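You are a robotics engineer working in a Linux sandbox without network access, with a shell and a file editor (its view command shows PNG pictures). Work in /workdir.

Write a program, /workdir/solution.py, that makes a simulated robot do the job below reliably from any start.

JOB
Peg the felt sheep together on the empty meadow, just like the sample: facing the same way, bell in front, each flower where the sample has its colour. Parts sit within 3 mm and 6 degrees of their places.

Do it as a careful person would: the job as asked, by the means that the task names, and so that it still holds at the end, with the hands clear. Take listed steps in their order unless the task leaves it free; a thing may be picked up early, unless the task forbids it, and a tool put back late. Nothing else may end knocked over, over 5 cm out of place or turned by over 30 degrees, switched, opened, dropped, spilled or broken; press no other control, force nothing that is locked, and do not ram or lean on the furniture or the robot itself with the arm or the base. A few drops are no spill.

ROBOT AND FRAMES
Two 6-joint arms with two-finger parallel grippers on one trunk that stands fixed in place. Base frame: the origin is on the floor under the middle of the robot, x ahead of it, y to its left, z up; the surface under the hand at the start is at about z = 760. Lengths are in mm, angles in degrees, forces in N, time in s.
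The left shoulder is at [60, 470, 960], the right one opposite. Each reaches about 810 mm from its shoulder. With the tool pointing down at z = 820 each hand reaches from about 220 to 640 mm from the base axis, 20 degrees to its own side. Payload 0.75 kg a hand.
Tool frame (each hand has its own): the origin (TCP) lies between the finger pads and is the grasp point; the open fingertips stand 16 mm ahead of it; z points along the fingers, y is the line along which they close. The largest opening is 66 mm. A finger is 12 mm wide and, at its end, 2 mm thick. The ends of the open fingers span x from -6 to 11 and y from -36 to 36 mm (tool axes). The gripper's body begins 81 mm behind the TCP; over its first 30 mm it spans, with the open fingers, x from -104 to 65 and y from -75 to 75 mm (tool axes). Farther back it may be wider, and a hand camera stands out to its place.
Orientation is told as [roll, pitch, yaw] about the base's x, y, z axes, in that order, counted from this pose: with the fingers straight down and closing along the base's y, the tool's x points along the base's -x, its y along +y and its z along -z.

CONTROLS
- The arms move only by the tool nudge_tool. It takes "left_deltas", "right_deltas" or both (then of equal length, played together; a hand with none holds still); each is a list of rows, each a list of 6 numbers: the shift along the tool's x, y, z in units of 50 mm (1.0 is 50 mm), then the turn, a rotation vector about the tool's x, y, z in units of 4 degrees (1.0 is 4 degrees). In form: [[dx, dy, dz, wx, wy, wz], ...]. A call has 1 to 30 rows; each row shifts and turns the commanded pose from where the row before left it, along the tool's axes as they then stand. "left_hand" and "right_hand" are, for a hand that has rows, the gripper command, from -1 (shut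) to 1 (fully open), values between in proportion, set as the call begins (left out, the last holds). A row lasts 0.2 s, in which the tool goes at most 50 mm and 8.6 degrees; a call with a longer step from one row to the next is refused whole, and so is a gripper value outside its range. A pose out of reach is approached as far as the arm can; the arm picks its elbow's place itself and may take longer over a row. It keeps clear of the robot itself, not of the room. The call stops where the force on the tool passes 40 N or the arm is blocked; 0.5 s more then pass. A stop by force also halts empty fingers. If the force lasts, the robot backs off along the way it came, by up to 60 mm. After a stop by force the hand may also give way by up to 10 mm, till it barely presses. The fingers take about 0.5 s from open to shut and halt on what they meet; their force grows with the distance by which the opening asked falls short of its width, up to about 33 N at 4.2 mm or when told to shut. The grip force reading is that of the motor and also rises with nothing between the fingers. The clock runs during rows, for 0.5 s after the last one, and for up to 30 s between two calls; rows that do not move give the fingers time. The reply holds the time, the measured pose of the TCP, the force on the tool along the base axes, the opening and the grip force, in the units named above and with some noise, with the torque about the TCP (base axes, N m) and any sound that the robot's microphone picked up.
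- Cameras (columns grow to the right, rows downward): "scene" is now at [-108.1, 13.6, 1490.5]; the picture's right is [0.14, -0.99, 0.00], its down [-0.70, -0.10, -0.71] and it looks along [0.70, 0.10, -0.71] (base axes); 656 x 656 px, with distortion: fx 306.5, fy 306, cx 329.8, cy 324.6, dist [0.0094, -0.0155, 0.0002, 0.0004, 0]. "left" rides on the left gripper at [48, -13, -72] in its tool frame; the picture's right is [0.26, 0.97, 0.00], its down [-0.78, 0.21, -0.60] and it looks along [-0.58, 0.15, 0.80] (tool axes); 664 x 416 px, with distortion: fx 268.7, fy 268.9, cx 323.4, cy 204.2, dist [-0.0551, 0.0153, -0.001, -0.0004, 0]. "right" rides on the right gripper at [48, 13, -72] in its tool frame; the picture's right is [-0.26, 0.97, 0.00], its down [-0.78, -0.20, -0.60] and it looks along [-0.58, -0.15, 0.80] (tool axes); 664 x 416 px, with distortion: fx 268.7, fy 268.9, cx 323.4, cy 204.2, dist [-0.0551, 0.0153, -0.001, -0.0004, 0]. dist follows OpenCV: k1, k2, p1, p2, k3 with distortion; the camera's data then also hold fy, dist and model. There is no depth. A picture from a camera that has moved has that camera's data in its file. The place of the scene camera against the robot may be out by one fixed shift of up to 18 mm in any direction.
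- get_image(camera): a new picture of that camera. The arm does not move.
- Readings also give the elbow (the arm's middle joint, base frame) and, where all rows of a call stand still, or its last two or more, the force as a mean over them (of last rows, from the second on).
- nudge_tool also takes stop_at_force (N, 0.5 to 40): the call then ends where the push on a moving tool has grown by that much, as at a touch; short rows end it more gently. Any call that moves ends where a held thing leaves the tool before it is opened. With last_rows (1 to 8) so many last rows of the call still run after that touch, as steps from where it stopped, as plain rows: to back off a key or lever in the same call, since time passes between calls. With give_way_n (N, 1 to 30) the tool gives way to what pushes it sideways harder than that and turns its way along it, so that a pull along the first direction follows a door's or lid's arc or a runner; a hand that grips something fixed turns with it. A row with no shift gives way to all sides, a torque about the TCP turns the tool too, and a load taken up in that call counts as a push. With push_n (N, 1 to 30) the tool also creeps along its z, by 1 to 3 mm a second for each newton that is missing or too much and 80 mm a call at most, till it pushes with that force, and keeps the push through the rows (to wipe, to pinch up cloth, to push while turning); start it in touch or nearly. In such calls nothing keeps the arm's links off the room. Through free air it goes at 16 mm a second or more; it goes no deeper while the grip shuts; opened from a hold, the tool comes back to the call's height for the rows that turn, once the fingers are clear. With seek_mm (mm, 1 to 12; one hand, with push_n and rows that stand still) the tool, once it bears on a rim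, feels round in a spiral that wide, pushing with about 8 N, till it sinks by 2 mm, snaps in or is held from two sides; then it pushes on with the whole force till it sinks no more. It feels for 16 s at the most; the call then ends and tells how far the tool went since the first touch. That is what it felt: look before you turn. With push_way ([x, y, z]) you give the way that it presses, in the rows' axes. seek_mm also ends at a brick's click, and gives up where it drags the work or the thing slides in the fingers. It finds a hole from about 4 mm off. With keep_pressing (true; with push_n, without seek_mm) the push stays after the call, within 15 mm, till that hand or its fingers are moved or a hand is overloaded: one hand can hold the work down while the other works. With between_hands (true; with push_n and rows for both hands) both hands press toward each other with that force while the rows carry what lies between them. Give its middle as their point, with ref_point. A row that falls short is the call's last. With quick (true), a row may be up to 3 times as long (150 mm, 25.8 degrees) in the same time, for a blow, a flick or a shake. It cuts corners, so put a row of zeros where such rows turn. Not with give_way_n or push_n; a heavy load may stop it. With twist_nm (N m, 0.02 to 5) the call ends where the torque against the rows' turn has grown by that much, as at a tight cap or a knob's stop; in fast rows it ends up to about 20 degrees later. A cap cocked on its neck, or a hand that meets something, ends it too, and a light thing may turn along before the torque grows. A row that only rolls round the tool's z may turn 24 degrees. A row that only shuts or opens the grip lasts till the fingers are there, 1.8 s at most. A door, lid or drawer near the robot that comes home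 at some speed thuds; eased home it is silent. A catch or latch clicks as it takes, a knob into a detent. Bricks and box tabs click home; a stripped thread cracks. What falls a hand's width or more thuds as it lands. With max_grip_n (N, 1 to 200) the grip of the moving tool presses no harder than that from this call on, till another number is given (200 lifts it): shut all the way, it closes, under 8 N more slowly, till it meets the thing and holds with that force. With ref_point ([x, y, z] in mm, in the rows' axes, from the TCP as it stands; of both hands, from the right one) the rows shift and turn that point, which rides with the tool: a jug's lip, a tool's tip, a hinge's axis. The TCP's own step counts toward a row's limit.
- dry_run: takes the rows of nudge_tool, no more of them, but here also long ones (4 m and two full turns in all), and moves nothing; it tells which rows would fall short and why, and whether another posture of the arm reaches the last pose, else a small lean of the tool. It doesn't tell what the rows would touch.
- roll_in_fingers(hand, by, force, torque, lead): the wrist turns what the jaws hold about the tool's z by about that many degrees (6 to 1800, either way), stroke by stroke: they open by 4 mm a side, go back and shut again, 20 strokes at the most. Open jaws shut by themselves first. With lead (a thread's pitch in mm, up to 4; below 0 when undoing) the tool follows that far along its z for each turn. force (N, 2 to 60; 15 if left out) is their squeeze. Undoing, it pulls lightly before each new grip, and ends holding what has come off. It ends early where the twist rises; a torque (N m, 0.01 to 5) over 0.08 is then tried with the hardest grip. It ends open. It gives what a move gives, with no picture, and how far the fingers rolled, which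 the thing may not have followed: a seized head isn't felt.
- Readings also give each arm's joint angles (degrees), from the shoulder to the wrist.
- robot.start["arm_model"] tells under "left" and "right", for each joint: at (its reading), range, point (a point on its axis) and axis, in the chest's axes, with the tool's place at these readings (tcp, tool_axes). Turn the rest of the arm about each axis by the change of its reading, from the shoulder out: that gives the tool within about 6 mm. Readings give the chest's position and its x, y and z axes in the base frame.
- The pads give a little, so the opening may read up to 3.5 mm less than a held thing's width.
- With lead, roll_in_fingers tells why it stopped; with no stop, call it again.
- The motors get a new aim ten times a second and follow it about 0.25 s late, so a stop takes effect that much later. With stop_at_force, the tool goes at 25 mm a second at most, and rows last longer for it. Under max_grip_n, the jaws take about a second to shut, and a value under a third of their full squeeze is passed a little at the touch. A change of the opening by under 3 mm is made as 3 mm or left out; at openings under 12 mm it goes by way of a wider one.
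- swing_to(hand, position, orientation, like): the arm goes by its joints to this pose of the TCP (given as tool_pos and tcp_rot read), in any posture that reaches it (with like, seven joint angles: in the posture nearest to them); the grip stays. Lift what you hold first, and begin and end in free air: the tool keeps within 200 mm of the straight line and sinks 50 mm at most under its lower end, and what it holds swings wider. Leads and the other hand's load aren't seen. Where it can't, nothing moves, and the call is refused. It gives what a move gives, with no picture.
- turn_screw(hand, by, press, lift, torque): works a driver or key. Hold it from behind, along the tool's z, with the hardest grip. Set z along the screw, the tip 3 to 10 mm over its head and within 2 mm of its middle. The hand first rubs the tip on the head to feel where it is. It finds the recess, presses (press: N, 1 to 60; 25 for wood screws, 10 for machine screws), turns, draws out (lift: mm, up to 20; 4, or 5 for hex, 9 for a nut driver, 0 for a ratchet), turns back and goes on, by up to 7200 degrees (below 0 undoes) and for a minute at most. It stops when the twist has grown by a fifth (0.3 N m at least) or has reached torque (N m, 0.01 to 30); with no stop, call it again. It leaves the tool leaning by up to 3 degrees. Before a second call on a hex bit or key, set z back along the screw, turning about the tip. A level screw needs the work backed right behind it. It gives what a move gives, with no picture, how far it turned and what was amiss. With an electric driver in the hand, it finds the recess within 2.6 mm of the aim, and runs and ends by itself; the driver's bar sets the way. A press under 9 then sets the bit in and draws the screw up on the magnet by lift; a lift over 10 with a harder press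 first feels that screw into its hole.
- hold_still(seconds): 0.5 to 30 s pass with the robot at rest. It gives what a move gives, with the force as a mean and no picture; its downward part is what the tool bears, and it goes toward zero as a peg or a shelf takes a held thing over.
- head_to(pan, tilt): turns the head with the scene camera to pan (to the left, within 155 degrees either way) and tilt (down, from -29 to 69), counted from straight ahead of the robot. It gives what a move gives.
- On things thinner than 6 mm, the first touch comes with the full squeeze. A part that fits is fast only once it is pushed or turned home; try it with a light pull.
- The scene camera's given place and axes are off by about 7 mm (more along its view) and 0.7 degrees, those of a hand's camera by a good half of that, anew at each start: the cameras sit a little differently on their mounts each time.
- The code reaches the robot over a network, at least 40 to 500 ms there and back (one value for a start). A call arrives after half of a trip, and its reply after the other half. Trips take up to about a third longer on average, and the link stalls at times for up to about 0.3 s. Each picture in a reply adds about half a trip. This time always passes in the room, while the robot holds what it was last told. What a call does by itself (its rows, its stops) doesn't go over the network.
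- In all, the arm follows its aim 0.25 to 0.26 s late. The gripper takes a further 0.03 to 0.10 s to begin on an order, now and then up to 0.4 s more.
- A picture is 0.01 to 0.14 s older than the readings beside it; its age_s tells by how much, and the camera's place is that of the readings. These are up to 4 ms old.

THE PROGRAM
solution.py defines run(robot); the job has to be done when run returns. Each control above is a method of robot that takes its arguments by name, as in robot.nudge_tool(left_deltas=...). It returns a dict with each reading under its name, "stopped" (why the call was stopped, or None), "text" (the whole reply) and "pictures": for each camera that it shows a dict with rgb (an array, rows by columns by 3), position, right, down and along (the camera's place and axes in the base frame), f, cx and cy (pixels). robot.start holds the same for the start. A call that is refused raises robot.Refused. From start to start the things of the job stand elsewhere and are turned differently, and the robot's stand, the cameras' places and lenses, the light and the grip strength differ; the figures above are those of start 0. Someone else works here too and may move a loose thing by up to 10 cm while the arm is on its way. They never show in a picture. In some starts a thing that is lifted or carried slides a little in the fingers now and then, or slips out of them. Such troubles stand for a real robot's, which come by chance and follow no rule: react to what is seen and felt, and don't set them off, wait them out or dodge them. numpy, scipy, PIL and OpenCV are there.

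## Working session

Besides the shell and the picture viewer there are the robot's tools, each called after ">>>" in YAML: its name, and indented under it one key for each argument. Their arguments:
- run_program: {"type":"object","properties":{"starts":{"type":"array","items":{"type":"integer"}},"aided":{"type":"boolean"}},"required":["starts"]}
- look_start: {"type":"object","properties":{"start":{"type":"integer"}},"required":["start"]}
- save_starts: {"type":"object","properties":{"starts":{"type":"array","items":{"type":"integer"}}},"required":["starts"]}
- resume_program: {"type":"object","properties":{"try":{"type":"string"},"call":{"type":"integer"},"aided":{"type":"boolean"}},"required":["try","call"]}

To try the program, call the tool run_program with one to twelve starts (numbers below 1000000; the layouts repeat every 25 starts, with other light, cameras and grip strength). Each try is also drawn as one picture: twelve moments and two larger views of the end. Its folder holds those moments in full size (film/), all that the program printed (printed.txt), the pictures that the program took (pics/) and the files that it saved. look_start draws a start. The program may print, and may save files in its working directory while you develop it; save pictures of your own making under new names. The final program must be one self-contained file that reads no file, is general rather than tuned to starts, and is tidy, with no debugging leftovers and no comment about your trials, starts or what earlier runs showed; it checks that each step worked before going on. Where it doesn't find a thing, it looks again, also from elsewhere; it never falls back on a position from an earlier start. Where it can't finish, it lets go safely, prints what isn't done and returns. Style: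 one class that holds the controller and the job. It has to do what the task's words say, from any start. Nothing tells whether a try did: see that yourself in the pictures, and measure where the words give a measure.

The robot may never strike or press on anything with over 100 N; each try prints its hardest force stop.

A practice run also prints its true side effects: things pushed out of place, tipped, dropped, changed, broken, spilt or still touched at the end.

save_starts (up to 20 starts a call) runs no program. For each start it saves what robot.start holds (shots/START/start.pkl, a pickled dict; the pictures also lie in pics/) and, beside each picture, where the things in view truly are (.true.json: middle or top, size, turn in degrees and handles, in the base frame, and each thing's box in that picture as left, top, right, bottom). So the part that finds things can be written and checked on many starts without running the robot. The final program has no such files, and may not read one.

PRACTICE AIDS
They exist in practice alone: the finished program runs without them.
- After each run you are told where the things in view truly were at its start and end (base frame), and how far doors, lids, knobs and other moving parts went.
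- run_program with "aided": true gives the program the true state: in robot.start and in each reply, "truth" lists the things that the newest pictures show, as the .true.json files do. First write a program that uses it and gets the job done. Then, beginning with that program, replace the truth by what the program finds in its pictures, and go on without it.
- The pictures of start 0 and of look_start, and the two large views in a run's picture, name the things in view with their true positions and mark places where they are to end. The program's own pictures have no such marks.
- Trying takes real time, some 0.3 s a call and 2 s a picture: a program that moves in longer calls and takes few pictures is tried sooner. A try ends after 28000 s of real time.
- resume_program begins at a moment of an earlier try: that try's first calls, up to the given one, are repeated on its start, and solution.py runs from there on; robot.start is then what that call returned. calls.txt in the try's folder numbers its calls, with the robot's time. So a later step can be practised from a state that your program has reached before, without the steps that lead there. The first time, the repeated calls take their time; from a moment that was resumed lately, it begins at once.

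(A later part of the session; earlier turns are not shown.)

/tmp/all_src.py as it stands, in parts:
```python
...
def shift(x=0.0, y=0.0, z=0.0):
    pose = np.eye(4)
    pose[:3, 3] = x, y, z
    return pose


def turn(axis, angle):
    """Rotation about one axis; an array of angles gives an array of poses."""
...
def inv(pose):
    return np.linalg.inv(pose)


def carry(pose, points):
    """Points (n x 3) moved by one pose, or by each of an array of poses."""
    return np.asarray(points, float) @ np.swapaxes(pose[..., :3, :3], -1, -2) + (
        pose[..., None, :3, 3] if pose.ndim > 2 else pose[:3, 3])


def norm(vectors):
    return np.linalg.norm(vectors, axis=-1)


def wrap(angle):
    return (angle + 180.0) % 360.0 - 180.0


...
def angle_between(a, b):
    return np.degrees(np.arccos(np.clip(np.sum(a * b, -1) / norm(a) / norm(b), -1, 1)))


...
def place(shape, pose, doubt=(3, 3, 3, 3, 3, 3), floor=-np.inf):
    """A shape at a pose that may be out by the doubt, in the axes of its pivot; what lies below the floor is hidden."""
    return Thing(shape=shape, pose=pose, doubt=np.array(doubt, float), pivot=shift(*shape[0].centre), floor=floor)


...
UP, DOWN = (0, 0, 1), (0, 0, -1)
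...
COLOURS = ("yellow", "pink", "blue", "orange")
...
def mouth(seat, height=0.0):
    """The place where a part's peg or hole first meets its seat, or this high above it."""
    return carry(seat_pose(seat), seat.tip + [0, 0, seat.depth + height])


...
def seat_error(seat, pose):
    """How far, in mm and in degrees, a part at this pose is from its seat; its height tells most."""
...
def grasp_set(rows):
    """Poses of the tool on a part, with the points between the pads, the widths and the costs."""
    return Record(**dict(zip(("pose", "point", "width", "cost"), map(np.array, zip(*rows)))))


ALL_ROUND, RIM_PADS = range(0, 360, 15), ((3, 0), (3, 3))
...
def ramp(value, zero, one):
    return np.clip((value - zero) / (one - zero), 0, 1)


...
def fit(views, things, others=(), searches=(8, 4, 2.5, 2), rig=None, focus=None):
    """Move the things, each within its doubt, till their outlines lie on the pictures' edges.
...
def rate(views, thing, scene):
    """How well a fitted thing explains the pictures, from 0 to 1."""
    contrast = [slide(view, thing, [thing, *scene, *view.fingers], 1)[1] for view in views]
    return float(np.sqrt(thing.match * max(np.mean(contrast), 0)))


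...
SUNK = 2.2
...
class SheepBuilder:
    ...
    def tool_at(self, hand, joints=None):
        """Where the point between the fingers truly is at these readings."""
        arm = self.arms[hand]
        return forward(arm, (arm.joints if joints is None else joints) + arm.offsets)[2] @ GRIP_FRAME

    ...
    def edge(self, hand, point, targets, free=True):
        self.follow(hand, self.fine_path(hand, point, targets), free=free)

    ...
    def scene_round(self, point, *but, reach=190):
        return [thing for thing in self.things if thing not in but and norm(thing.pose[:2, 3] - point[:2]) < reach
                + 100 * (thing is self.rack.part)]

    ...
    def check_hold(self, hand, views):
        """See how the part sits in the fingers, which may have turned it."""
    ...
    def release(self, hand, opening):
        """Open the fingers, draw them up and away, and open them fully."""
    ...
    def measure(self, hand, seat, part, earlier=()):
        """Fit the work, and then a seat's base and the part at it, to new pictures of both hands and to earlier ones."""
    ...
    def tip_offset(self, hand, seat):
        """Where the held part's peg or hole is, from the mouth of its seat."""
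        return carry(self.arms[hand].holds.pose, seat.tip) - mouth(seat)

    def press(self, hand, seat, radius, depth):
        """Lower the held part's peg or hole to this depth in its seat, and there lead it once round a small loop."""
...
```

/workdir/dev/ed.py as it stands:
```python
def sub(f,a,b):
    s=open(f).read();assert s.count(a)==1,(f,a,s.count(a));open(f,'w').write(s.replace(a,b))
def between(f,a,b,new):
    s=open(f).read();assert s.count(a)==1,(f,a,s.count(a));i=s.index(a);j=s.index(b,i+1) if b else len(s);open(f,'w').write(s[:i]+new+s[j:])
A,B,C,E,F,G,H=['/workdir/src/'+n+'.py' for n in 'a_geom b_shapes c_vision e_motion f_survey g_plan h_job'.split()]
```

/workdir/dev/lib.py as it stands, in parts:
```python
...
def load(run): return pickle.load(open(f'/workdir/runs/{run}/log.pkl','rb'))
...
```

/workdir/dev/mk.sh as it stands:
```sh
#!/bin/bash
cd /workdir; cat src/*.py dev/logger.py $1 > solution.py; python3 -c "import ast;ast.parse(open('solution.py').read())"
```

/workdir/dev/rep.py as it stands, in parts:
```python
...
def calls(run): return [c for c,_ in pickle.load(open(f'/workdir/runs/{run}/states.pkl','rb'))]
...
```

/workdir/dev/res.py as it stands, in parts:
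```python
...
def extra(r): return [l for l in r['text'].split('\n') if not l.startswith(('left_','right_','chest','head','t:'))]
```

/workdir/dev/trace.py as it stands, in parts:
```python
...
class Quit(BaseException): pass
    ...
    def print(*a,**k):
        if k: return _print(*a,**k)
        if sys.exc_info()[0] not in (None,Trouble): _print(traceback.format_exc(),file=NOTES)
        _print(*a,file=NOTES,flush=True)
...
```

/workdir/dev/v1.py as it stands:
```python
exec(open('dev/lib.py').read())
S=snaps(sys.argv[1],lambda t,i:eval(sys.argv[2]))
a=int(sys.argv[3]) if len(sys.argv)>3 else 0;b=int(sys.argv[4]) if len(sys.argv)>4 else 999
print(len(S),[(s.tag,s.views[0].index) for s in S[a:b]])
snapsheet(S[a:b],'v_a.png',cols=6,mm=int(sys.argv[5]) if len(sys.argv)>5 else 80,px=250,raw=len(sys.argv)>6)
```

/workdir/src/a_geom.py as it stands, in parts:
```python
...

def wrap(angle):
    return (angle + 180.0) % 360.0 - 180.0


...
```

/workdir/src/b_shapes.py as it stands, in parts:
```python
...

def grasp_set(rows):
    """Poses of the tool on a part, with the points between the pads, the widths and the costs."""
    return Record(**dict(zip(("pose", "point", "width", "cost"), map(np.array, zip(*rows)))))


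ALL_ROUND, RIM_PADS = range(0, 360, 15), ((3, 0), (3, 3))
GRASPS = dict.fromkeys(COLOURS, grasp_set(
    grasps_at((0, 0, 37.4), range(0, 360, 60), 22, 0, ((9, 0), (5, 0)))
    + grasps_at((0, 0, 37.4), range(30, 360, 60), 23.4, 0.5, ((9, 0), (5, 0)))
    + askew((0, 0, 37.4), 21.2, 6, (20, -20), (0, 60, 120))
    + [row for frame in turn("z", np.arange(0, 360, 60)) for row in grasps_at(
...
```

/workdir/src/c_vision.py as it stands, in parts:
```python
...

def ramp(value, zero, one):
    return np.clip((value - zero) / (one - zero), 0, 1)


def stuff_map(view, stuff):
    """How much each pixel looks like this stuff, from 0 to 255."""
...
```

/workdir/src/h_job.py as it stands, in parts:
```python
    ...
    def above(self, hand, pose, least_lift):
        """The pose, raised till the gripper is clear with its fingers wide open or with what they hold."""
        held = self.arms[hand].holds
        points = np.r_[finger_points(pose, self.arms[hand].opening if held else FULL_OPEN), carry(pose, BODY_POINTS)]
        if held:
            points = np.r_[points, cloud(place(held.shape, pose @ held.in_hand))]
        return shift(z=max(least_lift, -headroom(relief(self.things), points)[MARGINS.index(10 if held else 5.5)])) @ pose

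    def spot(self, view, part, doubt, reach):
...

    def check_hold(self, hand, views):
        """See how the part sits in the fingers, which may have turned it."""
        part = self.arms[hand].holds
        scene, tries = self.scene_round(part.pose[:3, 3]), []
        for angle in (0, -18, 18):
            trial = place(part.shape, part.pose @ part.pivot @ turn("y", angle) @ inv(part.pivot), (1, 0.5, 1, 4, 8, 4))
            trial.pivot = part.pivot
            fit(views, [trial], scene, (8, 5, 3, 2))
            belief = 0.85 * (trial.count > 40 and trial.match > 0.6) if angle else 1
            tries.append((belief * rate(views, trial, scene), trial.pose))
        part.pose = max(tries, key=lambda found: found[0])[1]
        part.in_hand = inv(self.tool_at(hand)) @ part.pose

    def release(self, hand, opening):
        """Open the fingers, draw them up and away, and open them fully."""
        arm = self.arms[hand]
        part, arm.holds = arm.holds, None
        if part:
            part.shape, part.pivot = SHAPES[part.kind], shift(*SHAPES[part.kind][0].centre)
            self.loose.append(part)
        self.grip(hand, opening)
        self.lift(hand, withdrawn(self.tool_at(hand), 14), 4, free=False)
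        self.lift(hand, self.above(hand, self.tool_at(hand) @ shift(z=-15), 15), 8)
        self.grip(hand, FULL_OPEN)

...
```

```bash
cd /workdir; awk '/c14[0-9]\] SEAT/{p=1} p{print} /c2[23][0-9]\] SEAT/{exit}' runs/026_start20/notes.txt | cut -c1-190;  python3 dev/v1.py 026_start20 "t=='meas leg' and 60<i<76" 0 8 90
```

```text
[t343 c149] SEAT leg 3 try 1
[t343 c149]  pick leg right lean 30/30 w 11.0 cost 1.1  [489. -20. 764.]
  spot r 0.34 m 0.68 n 21 [ 0.3 -0.1 -0.   0.  -0.8  0.2]
  spot r 0.37 m 0.56 n 28 [-0.3  0.6  0.2 -0.3  0.4 -0.2]
   edge [ 0.2 -0.2  1.1] dz -3.0 F [-0.5, -0.8, 0.6]
[t376 c160]   grip 9.8 20.0 F [-0.8, -2.2, 1.1] q [  53.   49.   65.  -27.   45. -119.]
  hold [ 2.1 -0.4  0.1 -2.  -9.5 -0.8] 9.8
  onward 0.8 False
[t396 c169]   meas w 0.82 m 0.81 n 37 seat [-0.6  0.   2.4 -0.2 -0.6  0.6] hand [-0.6 -1.3 -1.2 -1.4  8.8 -0.8] rel [  6.7  -4.5  11.3  -3.6  -8.3 -60.6]
[t405 c175]   meas w 0.86 m 0.91 n 82 seat [-0.3  0.   0.   0.1  0.1 -0.1] hand [ 0.2 -0.5 -0.7  1.  -0.7  1.9] rel [  0.3   1.6   5.5   1.8   0.4 -61. ] apart 6
   edge [1.2 1.8 1.9] dz 0.0 F [2.6, 2.1, 1.1]
   PRESS leg [1. 5.] [ 0.1 -0.3 -5.9] F [0.7, 0.4, -0.4] sag [-0.2 -1.6 -0.3 -0.1 -0.1  0.1]
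[t411 c179]   meas w 0.84 m 0.72 n 40 seat [ 0.2 -0.6 -0.2 -0.1 -0.1 -0.1] hand [ 2.1 -0.6 -0.9 -0.9 -1.3 -1. ] rel [ -0.   -0.3  -3.8   0.1   2.3 -59.9]
   PRESS leg [1.2 9. ] [ 0.3 -0.8 -9.7] F [3.1, 1.7, -1.0] sag [-0.2 -1.6 -0.3 -0.1 -0.1  0.1]
[t414 c182]   meas w 0.84 m 0.72 n 36 seat [-0.8 -0.9 -0.1  0.1 -0.1  0.3] hand [ 0.2 -0.8 -1.3 -0.1 -0.3 -0.8] rel [  0.6   0.2  -8.4  -0.6   3.1 -59.4]
   PRESS leg [ 1.2 17. ] [ 3.5  2.5 -9. ] F [-1.2, -1.0, 6.4] sag [-0.2 -1.6 -0.3 -0.1 -0.1  0.1]
[t418 c185]   meas w 0.87 m 0.73 n 37 seat [ 1.8  1.7 -0.1 -0.   0.1 -0.3] hand [ 0.1 -0.1 -0.5  0.2 -0.7  0.1] rel [  1.4   0.1  -8.5  -0.5   2.9 -58.4]
   PRESS leg [ 1.2 19. ] [ 3.9  3.3 -8.6] F [-1.3, -1.5, 5.3] sag [-0.2 -1.6 -0.3 -0.1 -0.1  0.1]
[t421 c188]   meas w 0.82 m 0.72 n 39 seat [ 2.3  1.7 -0.1 -0.  -0.1 -0.3] hand [ 0.2  0.1 -0.4  1.4 -1.3  0.4] rel [  2.1   1.5  -8.    1.1   3.2 -57.2]
   SINK [ 1.  5. 15.] [ 0.4  2.6 -8.1] False
[t432 c194]   meas w 0.85 m 0.87 n 90 seat [-0.1 -0.6  0.6  0.1  0.3  0.1] hand [-0.6 -0.1  1.9  0.1  0.4 -0.7] rel [  1.6   0.7   0.7  -0.5  -0.4 -59.2] apart 19
   edge [0.6 0.4 1.8] dz 0.0 F [1.6, 1.2, -0.2]
   PRESS leg [2.2 5. ] [-1.1 -2.  -6.7] F [-1.4, 0.0, 0.0] sag [-0.2 -1.8 -0.2 -0.   0.1  0.2]
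[t438 c198]   meas w 0.86 m 0.72 n 50 seat [-1.5 -3.9  0.1 -0.  -0.1  0.5] hand [ 0.5 -0.  -1.4 -0.7  0.5 -0.2] rel [  1.5   0.6  -5.3  -2.    0.  -60.2]
   PRESS leg [ 1.2 15. ] [ 1.6  1.1 -9.2] F [-0.8, -0.5, 2.7] sag [-0.2 -1.8 -0.2 -0.   0.1  0.2]
[t441 c201]   meas w 0.86 m 0.74 n 47 seat [-0.1 -0.7 -0.1  0.1 -0.   0.2] hand [ 0.4  0.3 -0.9  0.5 -0.   0.5] rel [  2.5   0.3  -8.2  -1.9  -0.2 -60.2]
   PRESS leg [ 1.2 17. ] [ 2.3  1.7 -8.1] F [-1.0, -0.2, 3.6] sag [-0.2 -1.8 -0.2 -0.   0.1  0.2]
[t445 c204]   meas w 0.87 m 0.74 n 50 seat [ 0.4 -0.1  0.3  0.1  0.1  0.2] hand [ 0.4  0.4 -1.   0.5 -0.3  0.3] rel [  2.3   0.3  -7.3  -1.8  -0.  -60. ]
   PRESS leg [ 1.2 19. ] [ 3.7  2.4 -7.4] F [-1.0, -0.4, 4.7] sag [-0.2 -1.8 -0.2 -0.   0.1  0.2]
[t449 c207]   meas w 0.87 m 0.69 n 50 seat [ 1.5  0.2 -0.1  0.   0.  -0.1] hand [ 0.4  0.3 -0.8  0.6 -0.5  0.3] rel [  2.9   0.4  -6.5  -1.7  -0.3 -59.3]
   SINK [ 2.2  5.  15. ] [ 1.7  2.4 -6.5] False
[t458 c213]   meas w 0.85 m 0.90 n 90 seat [-0.8 -1.2  0.2 -0.2 -0.1  0.4] hand [-1.6 -0.5  4.   0.3 -1.4 -0.6] rel [  2.    0.9   1.1   0.6   1.2 -59.7] apart 18
   edge [ 0.  -0.9  0.3] dz 0.0 F [0.8, 0.7, -0.4]
   PRESS leg [2.2 7. ] [-0.8 -2.4 -7.9] F [-1.2, -2.0, -0.3] sag [-0.2 -1.8 -0.2  0.1  0.1  0.1]
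[t463 c217]   meas w 0.87 m 0.75 n 40 seat [-0.5 -5.2 -0.6  0.  -0.1  0. ] hand [ 0.2 -0.3 -0.7  0.1 -0.3  0. ] rel [  1.8   2.8  -6.6  -0.    2.5 -59.9]
   PRESS leg [ 1.2 15. ] [ 1.2  1.1 -9.4] F [0.5, 0.3, 0.0] sag [-0.2 -1.8 -0.2  0.1  0.1  0.1]
[t467 c220]   meas w 0.88 m 0.77 n 36 seat [ 0.5 -2.1  0.4  0.1  0.2 -0.5] hand [ 0.  -0.  -0.1 -0.1 -0.2 -0.1] rel [  2.6   1.8  -9.7  -1.5   2.5 -59. ]
   PRESS leg [ 1.2 17. ] [ 2.2  1.4 -9.9] F [0.2, 0.3, 3.2] sag [-0.2 -1.8 -0.2  0.1  0.1  0.1]
[t470 c223]   meas w 0.87 m 0.80 n 36 seat [ 1.9 -1.2  0.3  0.1 -0.  -0.5] hand [ 0.1  0.  -0.4 -0.5 -0.  -0.5] rel [  1.6   1.2  -9.8  -3.2   2.4 -57.9]
   PRESS leg [ 1.2 19. ] [ 2.8  2.7 -9.9] F [-0.7, 0.3, 3.7] sag [-0.2 -1.8 -0.2  0.1  0.1  0.1]
[t474 c226]   meas w 0.86 m 0.72 n 35 seat [ 2.6  0.6 -0.3 -0.1  0.  -0.7] hand [ 0.1  0.1 -0.2  0.3  0.3  0.4] rel [  2.    1.5  -9.4  -3.5   1.3 -56.6]
   SINK [ 2.2  7.  15. ] [ 0.4  2.5 -9.4] True
[t482 c232]   meas w 0.87 m 0.92 n 49 seat [ 0.9 -0.4 -0.6 -0.3 -0.3 -0.3] rel [  0.3  -1.7   0.1  -0.2  -1.3 -59.4]
  DONE leg [1.3 1.2] m 0.92
[t482 c232] SEAT pink 4 try 1
7 [('meas leg', 62), ('meas leg', 64), ('meas leg', 66), ('meas leg', 68), ('meas leg', 70), ('meas leg', 73), ('meas leg', 75)]
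```

View /workdir/v_a.png

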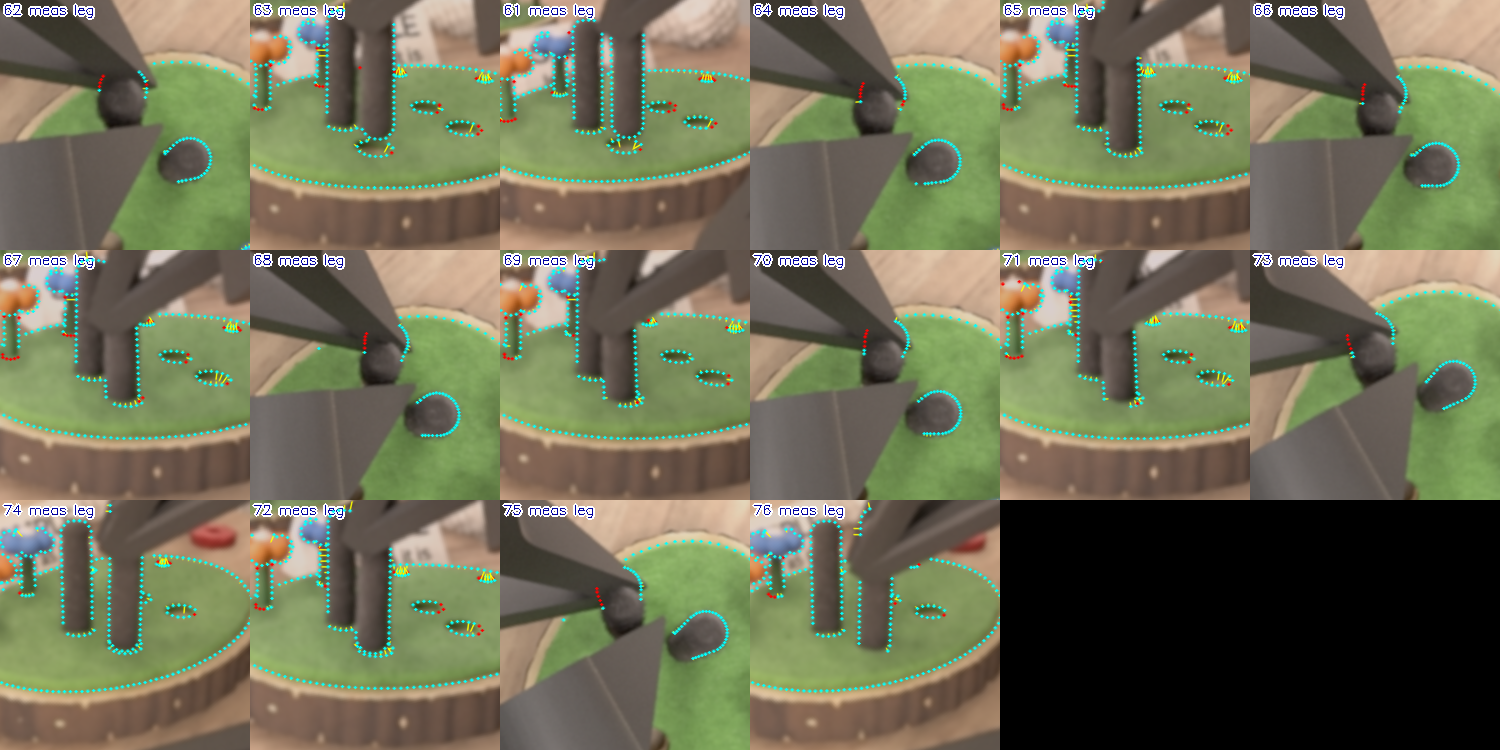

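```bash
cd /workdir; python3 - <<'EOF'
exec(open('/workdir/dev/rep.py').read())
import re
rows=[]
for f in sorted(glob.glob('runs/026*/notes.txt')):
    run=f.split('/')[1];L=load(run);pk=[k for k,(t,r) in enumerate(L) if t.startswith('pic')]
    X=pickle.load(open(f'runs/{run}/extra.pkl','rb'));cs=calls(run);notes=open(f).read()
    blocks={int(m[1]):(m[2],m[3]) for m in re.finditer(r'c(\d+)\] SEAT (\w+) \d+ try \d+\n(.*?)(?=\[t\d+ c\d+\] (?:SEAT|LETGO)|\Z)',notes,re.S)}
    for c0,c1 in zip(cs,cs[1:]+[len(L)]):
        if c0 not in blocks: continue
        kind,text=blocks[c0]
        M=[e for e in X if c0<=pk[e[1][0]['index']]<c1 and e[0][:4]=='meas']
        if not M: continue
        e=M[0];eye=e[1][0]['pose'][:3,3];p=e[2][1]['pose']
        rows.append(('flower' if kind in COLOURS else kind,angle_between(eye-p[:3,3],p[:3,2]),text.count('SINK'),text.count('PRESS'),text.count('NOVIEW')))
for k in ('leg','flower','tuft','body','collar','head','ear'):
    print(k,' '.join(f'{a:.0f}:{s}/{p}'+'N'*bool(n) for _,a,s,p,n in sorted(r for r in rows if r[0]==k)))
EOF
```

```text
leg 4:1/2 5:1/2 5:3/6 6:1/2N 7:1/2 7:1/2 7:1/2 7:1/2N 8:1/2 9:1/2 10:1/2 10:3/12 10:1/2 10:1/2 11:1/2 12:1/2 13:4/11 13:1/4 19:3/5 20:2/4 21:1/2 24:1/2N 28:1/2 31:1/2 34:1/2N 35:1/2 37:1/3 38:2/4 40:1/2 40:1/2 42:1/2 42:1/2 42:1/2 42:2/3 42:1/2 43:1/2N 44:8/14N 46:1/2N 47:1/2 47:2/3 48:1/2N 48:1/2 48:1/2 48:1/2 49:1/2 50:2/4 51:1/2 51:1/2 54:1/2
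flower 3:1/2N 4:1/2N 6:5/6N 7:2/4 9:2/3 9:1/3N 10:1/2 11:1/2N 14:2/3 16:1/2 16:1/2N 16:1/2 18:1/2 20:1/2 23:2/4 24:1/2 25:1/3 29:1/2 29:1/2 30:1/2 32:2/3 34:1/2 36:1/3 37:1/2 38:2/3 38:1/2 38:1/3N 39:1/2 39:2/3 40:1/3 40:1/2 41:1/2 41:1/2 42:3/4 42:1/2 43:2/3 46:3/4 47:1/2 48:1/2 49:1/2 49:2/4 50:1/2N 50:1/2 56:1/2 56:1/2 58:1/2 58:1/3 61:1/2
tuft 6:1/2 13:1/2 32:1/2 33:2/4 36:1/2 42:1/2 44:2/3 45:3/6 49:1/1 50:1/3 50:1/2 53:2/3 67:1/2 77:1/1
body 6:1/2 9:1/2 16:1/2 20:1/2 30:1/4 43:2/3 44:1/3 46:1/2 47:8/11 50:1/1 52:6/6 62:1/2
collar 6:2/3 11:1/2 15:5/6 15:8/8 35:1/2 39:1/2 45:0/1 63:1/2 69:2/4 74:0/0
head 12:1/2 20:1/2 44:1/2 46:1/2 55:1/2 62:1/2 66:1/2
ear 8:1/1N 18:2/3 20:0/1 22:2/3N 24:0/0 26:1/1 38:2/4 66:1/2
```

```bash
cd /workdir; cat > /tmp/e5.py <<'EOF'
exec(open('dev/ed.py').read())
sub(C,'''def ramp(value, zero, one):
    return np.clip((value - zero) / (one - zero), 0, 1)


''','')
sub(A,'''def wrap(angle):
    return (angle + 180.0) % 360.0 - 180.0
''','''def ramp(value, zero, one):
    return np.clip((value - zero) / (one - zero), 0, 1)
''')
between(B,'''def grasp_set(rows):''','''ALL_ROUND, RIM_PADS''','''def grasp_set(rows):
    """Poses of the tool on a part, with the points between the pads, the widths and the costs.

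    A grasp costs more if it has the hand's camera right over the part, which then hides its seat."""
    pose, point, width, cost = map(np.array, zip(*rows))
    over = ramp(angle_between(carry(pose, [(45, 0, -72)])[:, 0], np.array(UP)), 28, 15)
    return Record(pose=pose, point=point, width=width, cost=cost + 0.6 * over)


''')
between(H,'''    def check_hold(self, hand, views):''','''    def release(''','''    def check_hold(self, hand, views):
        """See how the part sits in the fingers, where it may have turned or slid."""
        part = self.arms[hand].holds
        scene, ahead, tries = self.scene_round(part.pose[:3, 3]), (part.pose @ part.pivot - views[0].pose)[:3, 3], []
        turned_poses = [part.pose @ part.pivot @ turn("y", angle) @ inv(part.pivot) for angle in (0, -18, 18)]
        slid_poses = [shift(*step) @ part.pose for step in (*np.outer((8, -8), ahead / norm(ahead)), (0, 0, -6))]
        for pose in turned_poses + slid_poses:
            trial = place(part.shape, pose, (1, 0.5, 1, 4, 8, 4))
            trial.pivot = part.pivot
            fit(views, [trial], scene, (8, 5, 3, 2))
            trial.rating = rate(views, trial, scene) * (0.85 * (trial.count > 40 and trial.match > 0.6) if tries else 1)
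            tries.append(trial)
            if tries[0].match > 0.85:
                break
        part.pose = max(tries, key=lambda trial: trial.rating).pose
        part.in_hand = inv(self.tool_at(hand)) @ part.pose

''')
sub(H,'''        part = self.arms[hand].holds
        self.edge(hand, carry(part.in_hand, seat.tip), [mouth(seat, 2)])
        for extra in (0, 2, 4, 6):
            self.press(hand, seat, radius, depth)
            self.measure(hand, seat, part)
            offset = self.tip_offset(hand, seat)
            if -offset[2] < SUNK or norm(offset[:2]) > 3.5 or seat_error(seat, part.pose)[1] > 14:
                return False
            if -offset[2] > max(0.8 * goal - 0.5, 3.5):
                return True
            radius, depth = 1.2, min(goal + extra, 9) if -offset[2] < 4 else goal + extra
        return -offset[2] > 0.55 * goal
''','''        part = self.arms[hand].holds
        sighted = part.in_hand
        self.edge(hand, carry(part.in_hand, seat.tip), [mouth(seat, 2)])
        for extra in (0, 2, 4, 6):
            self.press(hand, seat, radius, depth)
            part.in_hand = sighted
            self.measure(hand, seat, part)
            offset = self.tip_offset(hand, seat)
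            sunk, aside = -offset[2], norm(offset[:2])
            if sunk < SUNK or aside > max(3.5, 2 + 0.3 * sunk) or seat_error(seat, part.pose)[1] > 14:
                return False
            if sunk > max(0.8 * goal - 0.5, 3.5):
                return True
            radius, depth = 1.2, min(goal + extra, 9) if sunk < 4 else goal + extra
        return sunk > 0.55 * goal
''')
sub(H,'''        if held:
            self.check_hold(hand, views)
''','''        if held:
            part.pose = self.tool_at(hand) @ part.in_hand
            self.check_hold(hand, views)
''')
EOF
python3 /tmp/e5.py; grep -n "wrap(" src/*.py; python3 dev/ms.py t1_a - flower 023_start2 & python3 dev/ms.py t1_b - leg 026_start20; wait; python3 - <<'EOF'
import pickle,glob,numpy as np
np.set_printoptions(precision=1,suppress=True)
R=sum((pickle.load(open(f,'rb')) for f in glob.glob('/tmp/ms_t1_?.pkl')),[])
for r in R:
    if r['call']<(80 if '023' in r['run'] else 240): print(r['run'],r['call'],r['kind'],r['j'],r['n'],r['held'],r['err'],r['off'],np.round(r['tilt']),round(r['match'],2))
EOF
```

```text
023_start2 50 yellow 0 2 True [-0.3  1.2  0.4] [ 9.  -4.   8.1] [ 6. 10.] 0.75
023_start2 53 yellow 1 2 True [ 0.1  1.2 -0.5] [ 9.9 -1.2  8.3] [8. 9.] 0.78
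023_start2 58 yellow 2 2 True [-0.5  1.3 -1.4] [12.7 -0.8 -0.6] [9. 9.] 0.74
023_start2 65 yellow 3 2 True [-1.   0.4 -0. ] [15.6 -1.2 10.3] [15. 16.] 0.73
023_start2 70 yellow 4 2 True [-0.4  1.5 -0.5] [18.4 -2.2  3.2] [18. 20.] 0.84
026_start20 130 leg 0 2 True [ 0.7 -1.1  0.2] [-0.1  0.1  9.2] [2. 1.] 0.89
026_start20 135 leg 1 3 True [ 0.1 -0.2  1. ] [0.2 1.4 6. ] [0. 0.] 0.92
026_start20 139 leg 2 2 True [ 1.1 -1.  -0.4] [ 0.4 -0.2 -6.4] [0. 0.] 0.88
026_start20 142 leg 3 2 True [ 1.1  0.  -0.3] [  0.1  -0.3 -14.3] [1. 0.] 0.85
026_start20 148 leg 4 2 False [ 1.  -0.1 -0.6] [  0.3  -0.4 -14.6] [0. 0.] 1.0
026_start20 168 leg 0 2 True [ 0.5 -0.5  0.9] [ 7.2 -3.  11.3] [10.  9.] 0.76
026_start20 174 leg 1 3 True [ 0.4 -0.6  0.9] [-0.5  1.4  5. ] [3. 4.] 0.85
026_start20 178 leg 2 2 True [ 1.2 -0.7  1.6] [ 0.4 -0.5 -6.3] [3. 3.] 0.74
026_start20 181 leg 3 2 True [ 0.2 -0.4  1.3] [  1.2  -0.7 -11.7] [3. 3.] 0.73
026_start20 184 leg 4 2 True [ 0.3 -0.3  2.4] [  0.9  -0.6 -11.5] [2. 2.] 0.74
026_start20 187 leg 5 2 True [ 0.5 -0.1  2.7] [  1.9   1.1 -11.3] [4. 2.] 0.71
026_start20 193 leg 6 3 True [1.3 0.9 2.3] [ 1.3  1.  -0.7] [4. 2.] 0.84
026_start20 197 leg 7 2 True [-0.1  0.3  4.1] [-1.7 -1.3 -5.9] [3. 1.] 0.89
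026_start20 200 leg 8 2 True [-0.6 -1.   5.4] [-2.3 -2.5 -8.4] [5. 1.] 0.86
026_start20 203 leg 9 2 True [-1.6 -0.5  6.5] [-2.9 -3.1 -7.4] [6. 1.] 0.86
026_start20 206 leg 10 2 True [-1.  -0.4  7. ] [-2.2 -2.6 -6.9] [6. 1.] 0.83
026_start20 212 leg 11 3 True [0.9 1.2 2.9] [1.4 0.9 1. ] [2. 0.] 0.91
026_start20 216 leg 12 2 True [1.8 1.3 4.1] [ 2.   2.6 -6.9] [2. 1.] 0.82
026_start20 219 leg 13 2 True [1.5 2.5 4.5] [ 3.   1.9 -9.5] [1. 2.] 0.76
026_start20 222 leg 14 2 True [0.5 1.3 4.2] [ 1.9  1.1 -9.8] [1. 3.] 0.8
026_start20 225 leg 15 2 True [1.4 0.4 4.7] [ 1.7  0.7 -9.3] [2. 3.] 0.8
026_start20 231 leg 16 2 False [ 0.9 -0.7 -0.1] [  0.2  -1.1 -14. ] [1. 0.] 0.96
```

```bash
cd /workdir; bash dev/mk.sh dev/trace.py; (python3 dev/dry.py 9 0 & python3 dev/dry.py 3 0; wait) 2>&1 | tail; for d in 09_0 03_0; do grep -c SEAT /tmp/dry/$d/notes.txt; grep -E "TROUBLE|NOVIEW|Error|finished|not done|END" /tmp/dry/$d/notes.txt; done
```

```text
calls 416 rows 4645 pics 230
rss MB 376.91015625
calls 413 rows 4501 pics 232
rss MB 376.51953125
18
the sheep is finished
END 1106.7000000000933 151.36731910705566
18
the sheep is finished
END 1137.0000000000991 143.4931800365448
```

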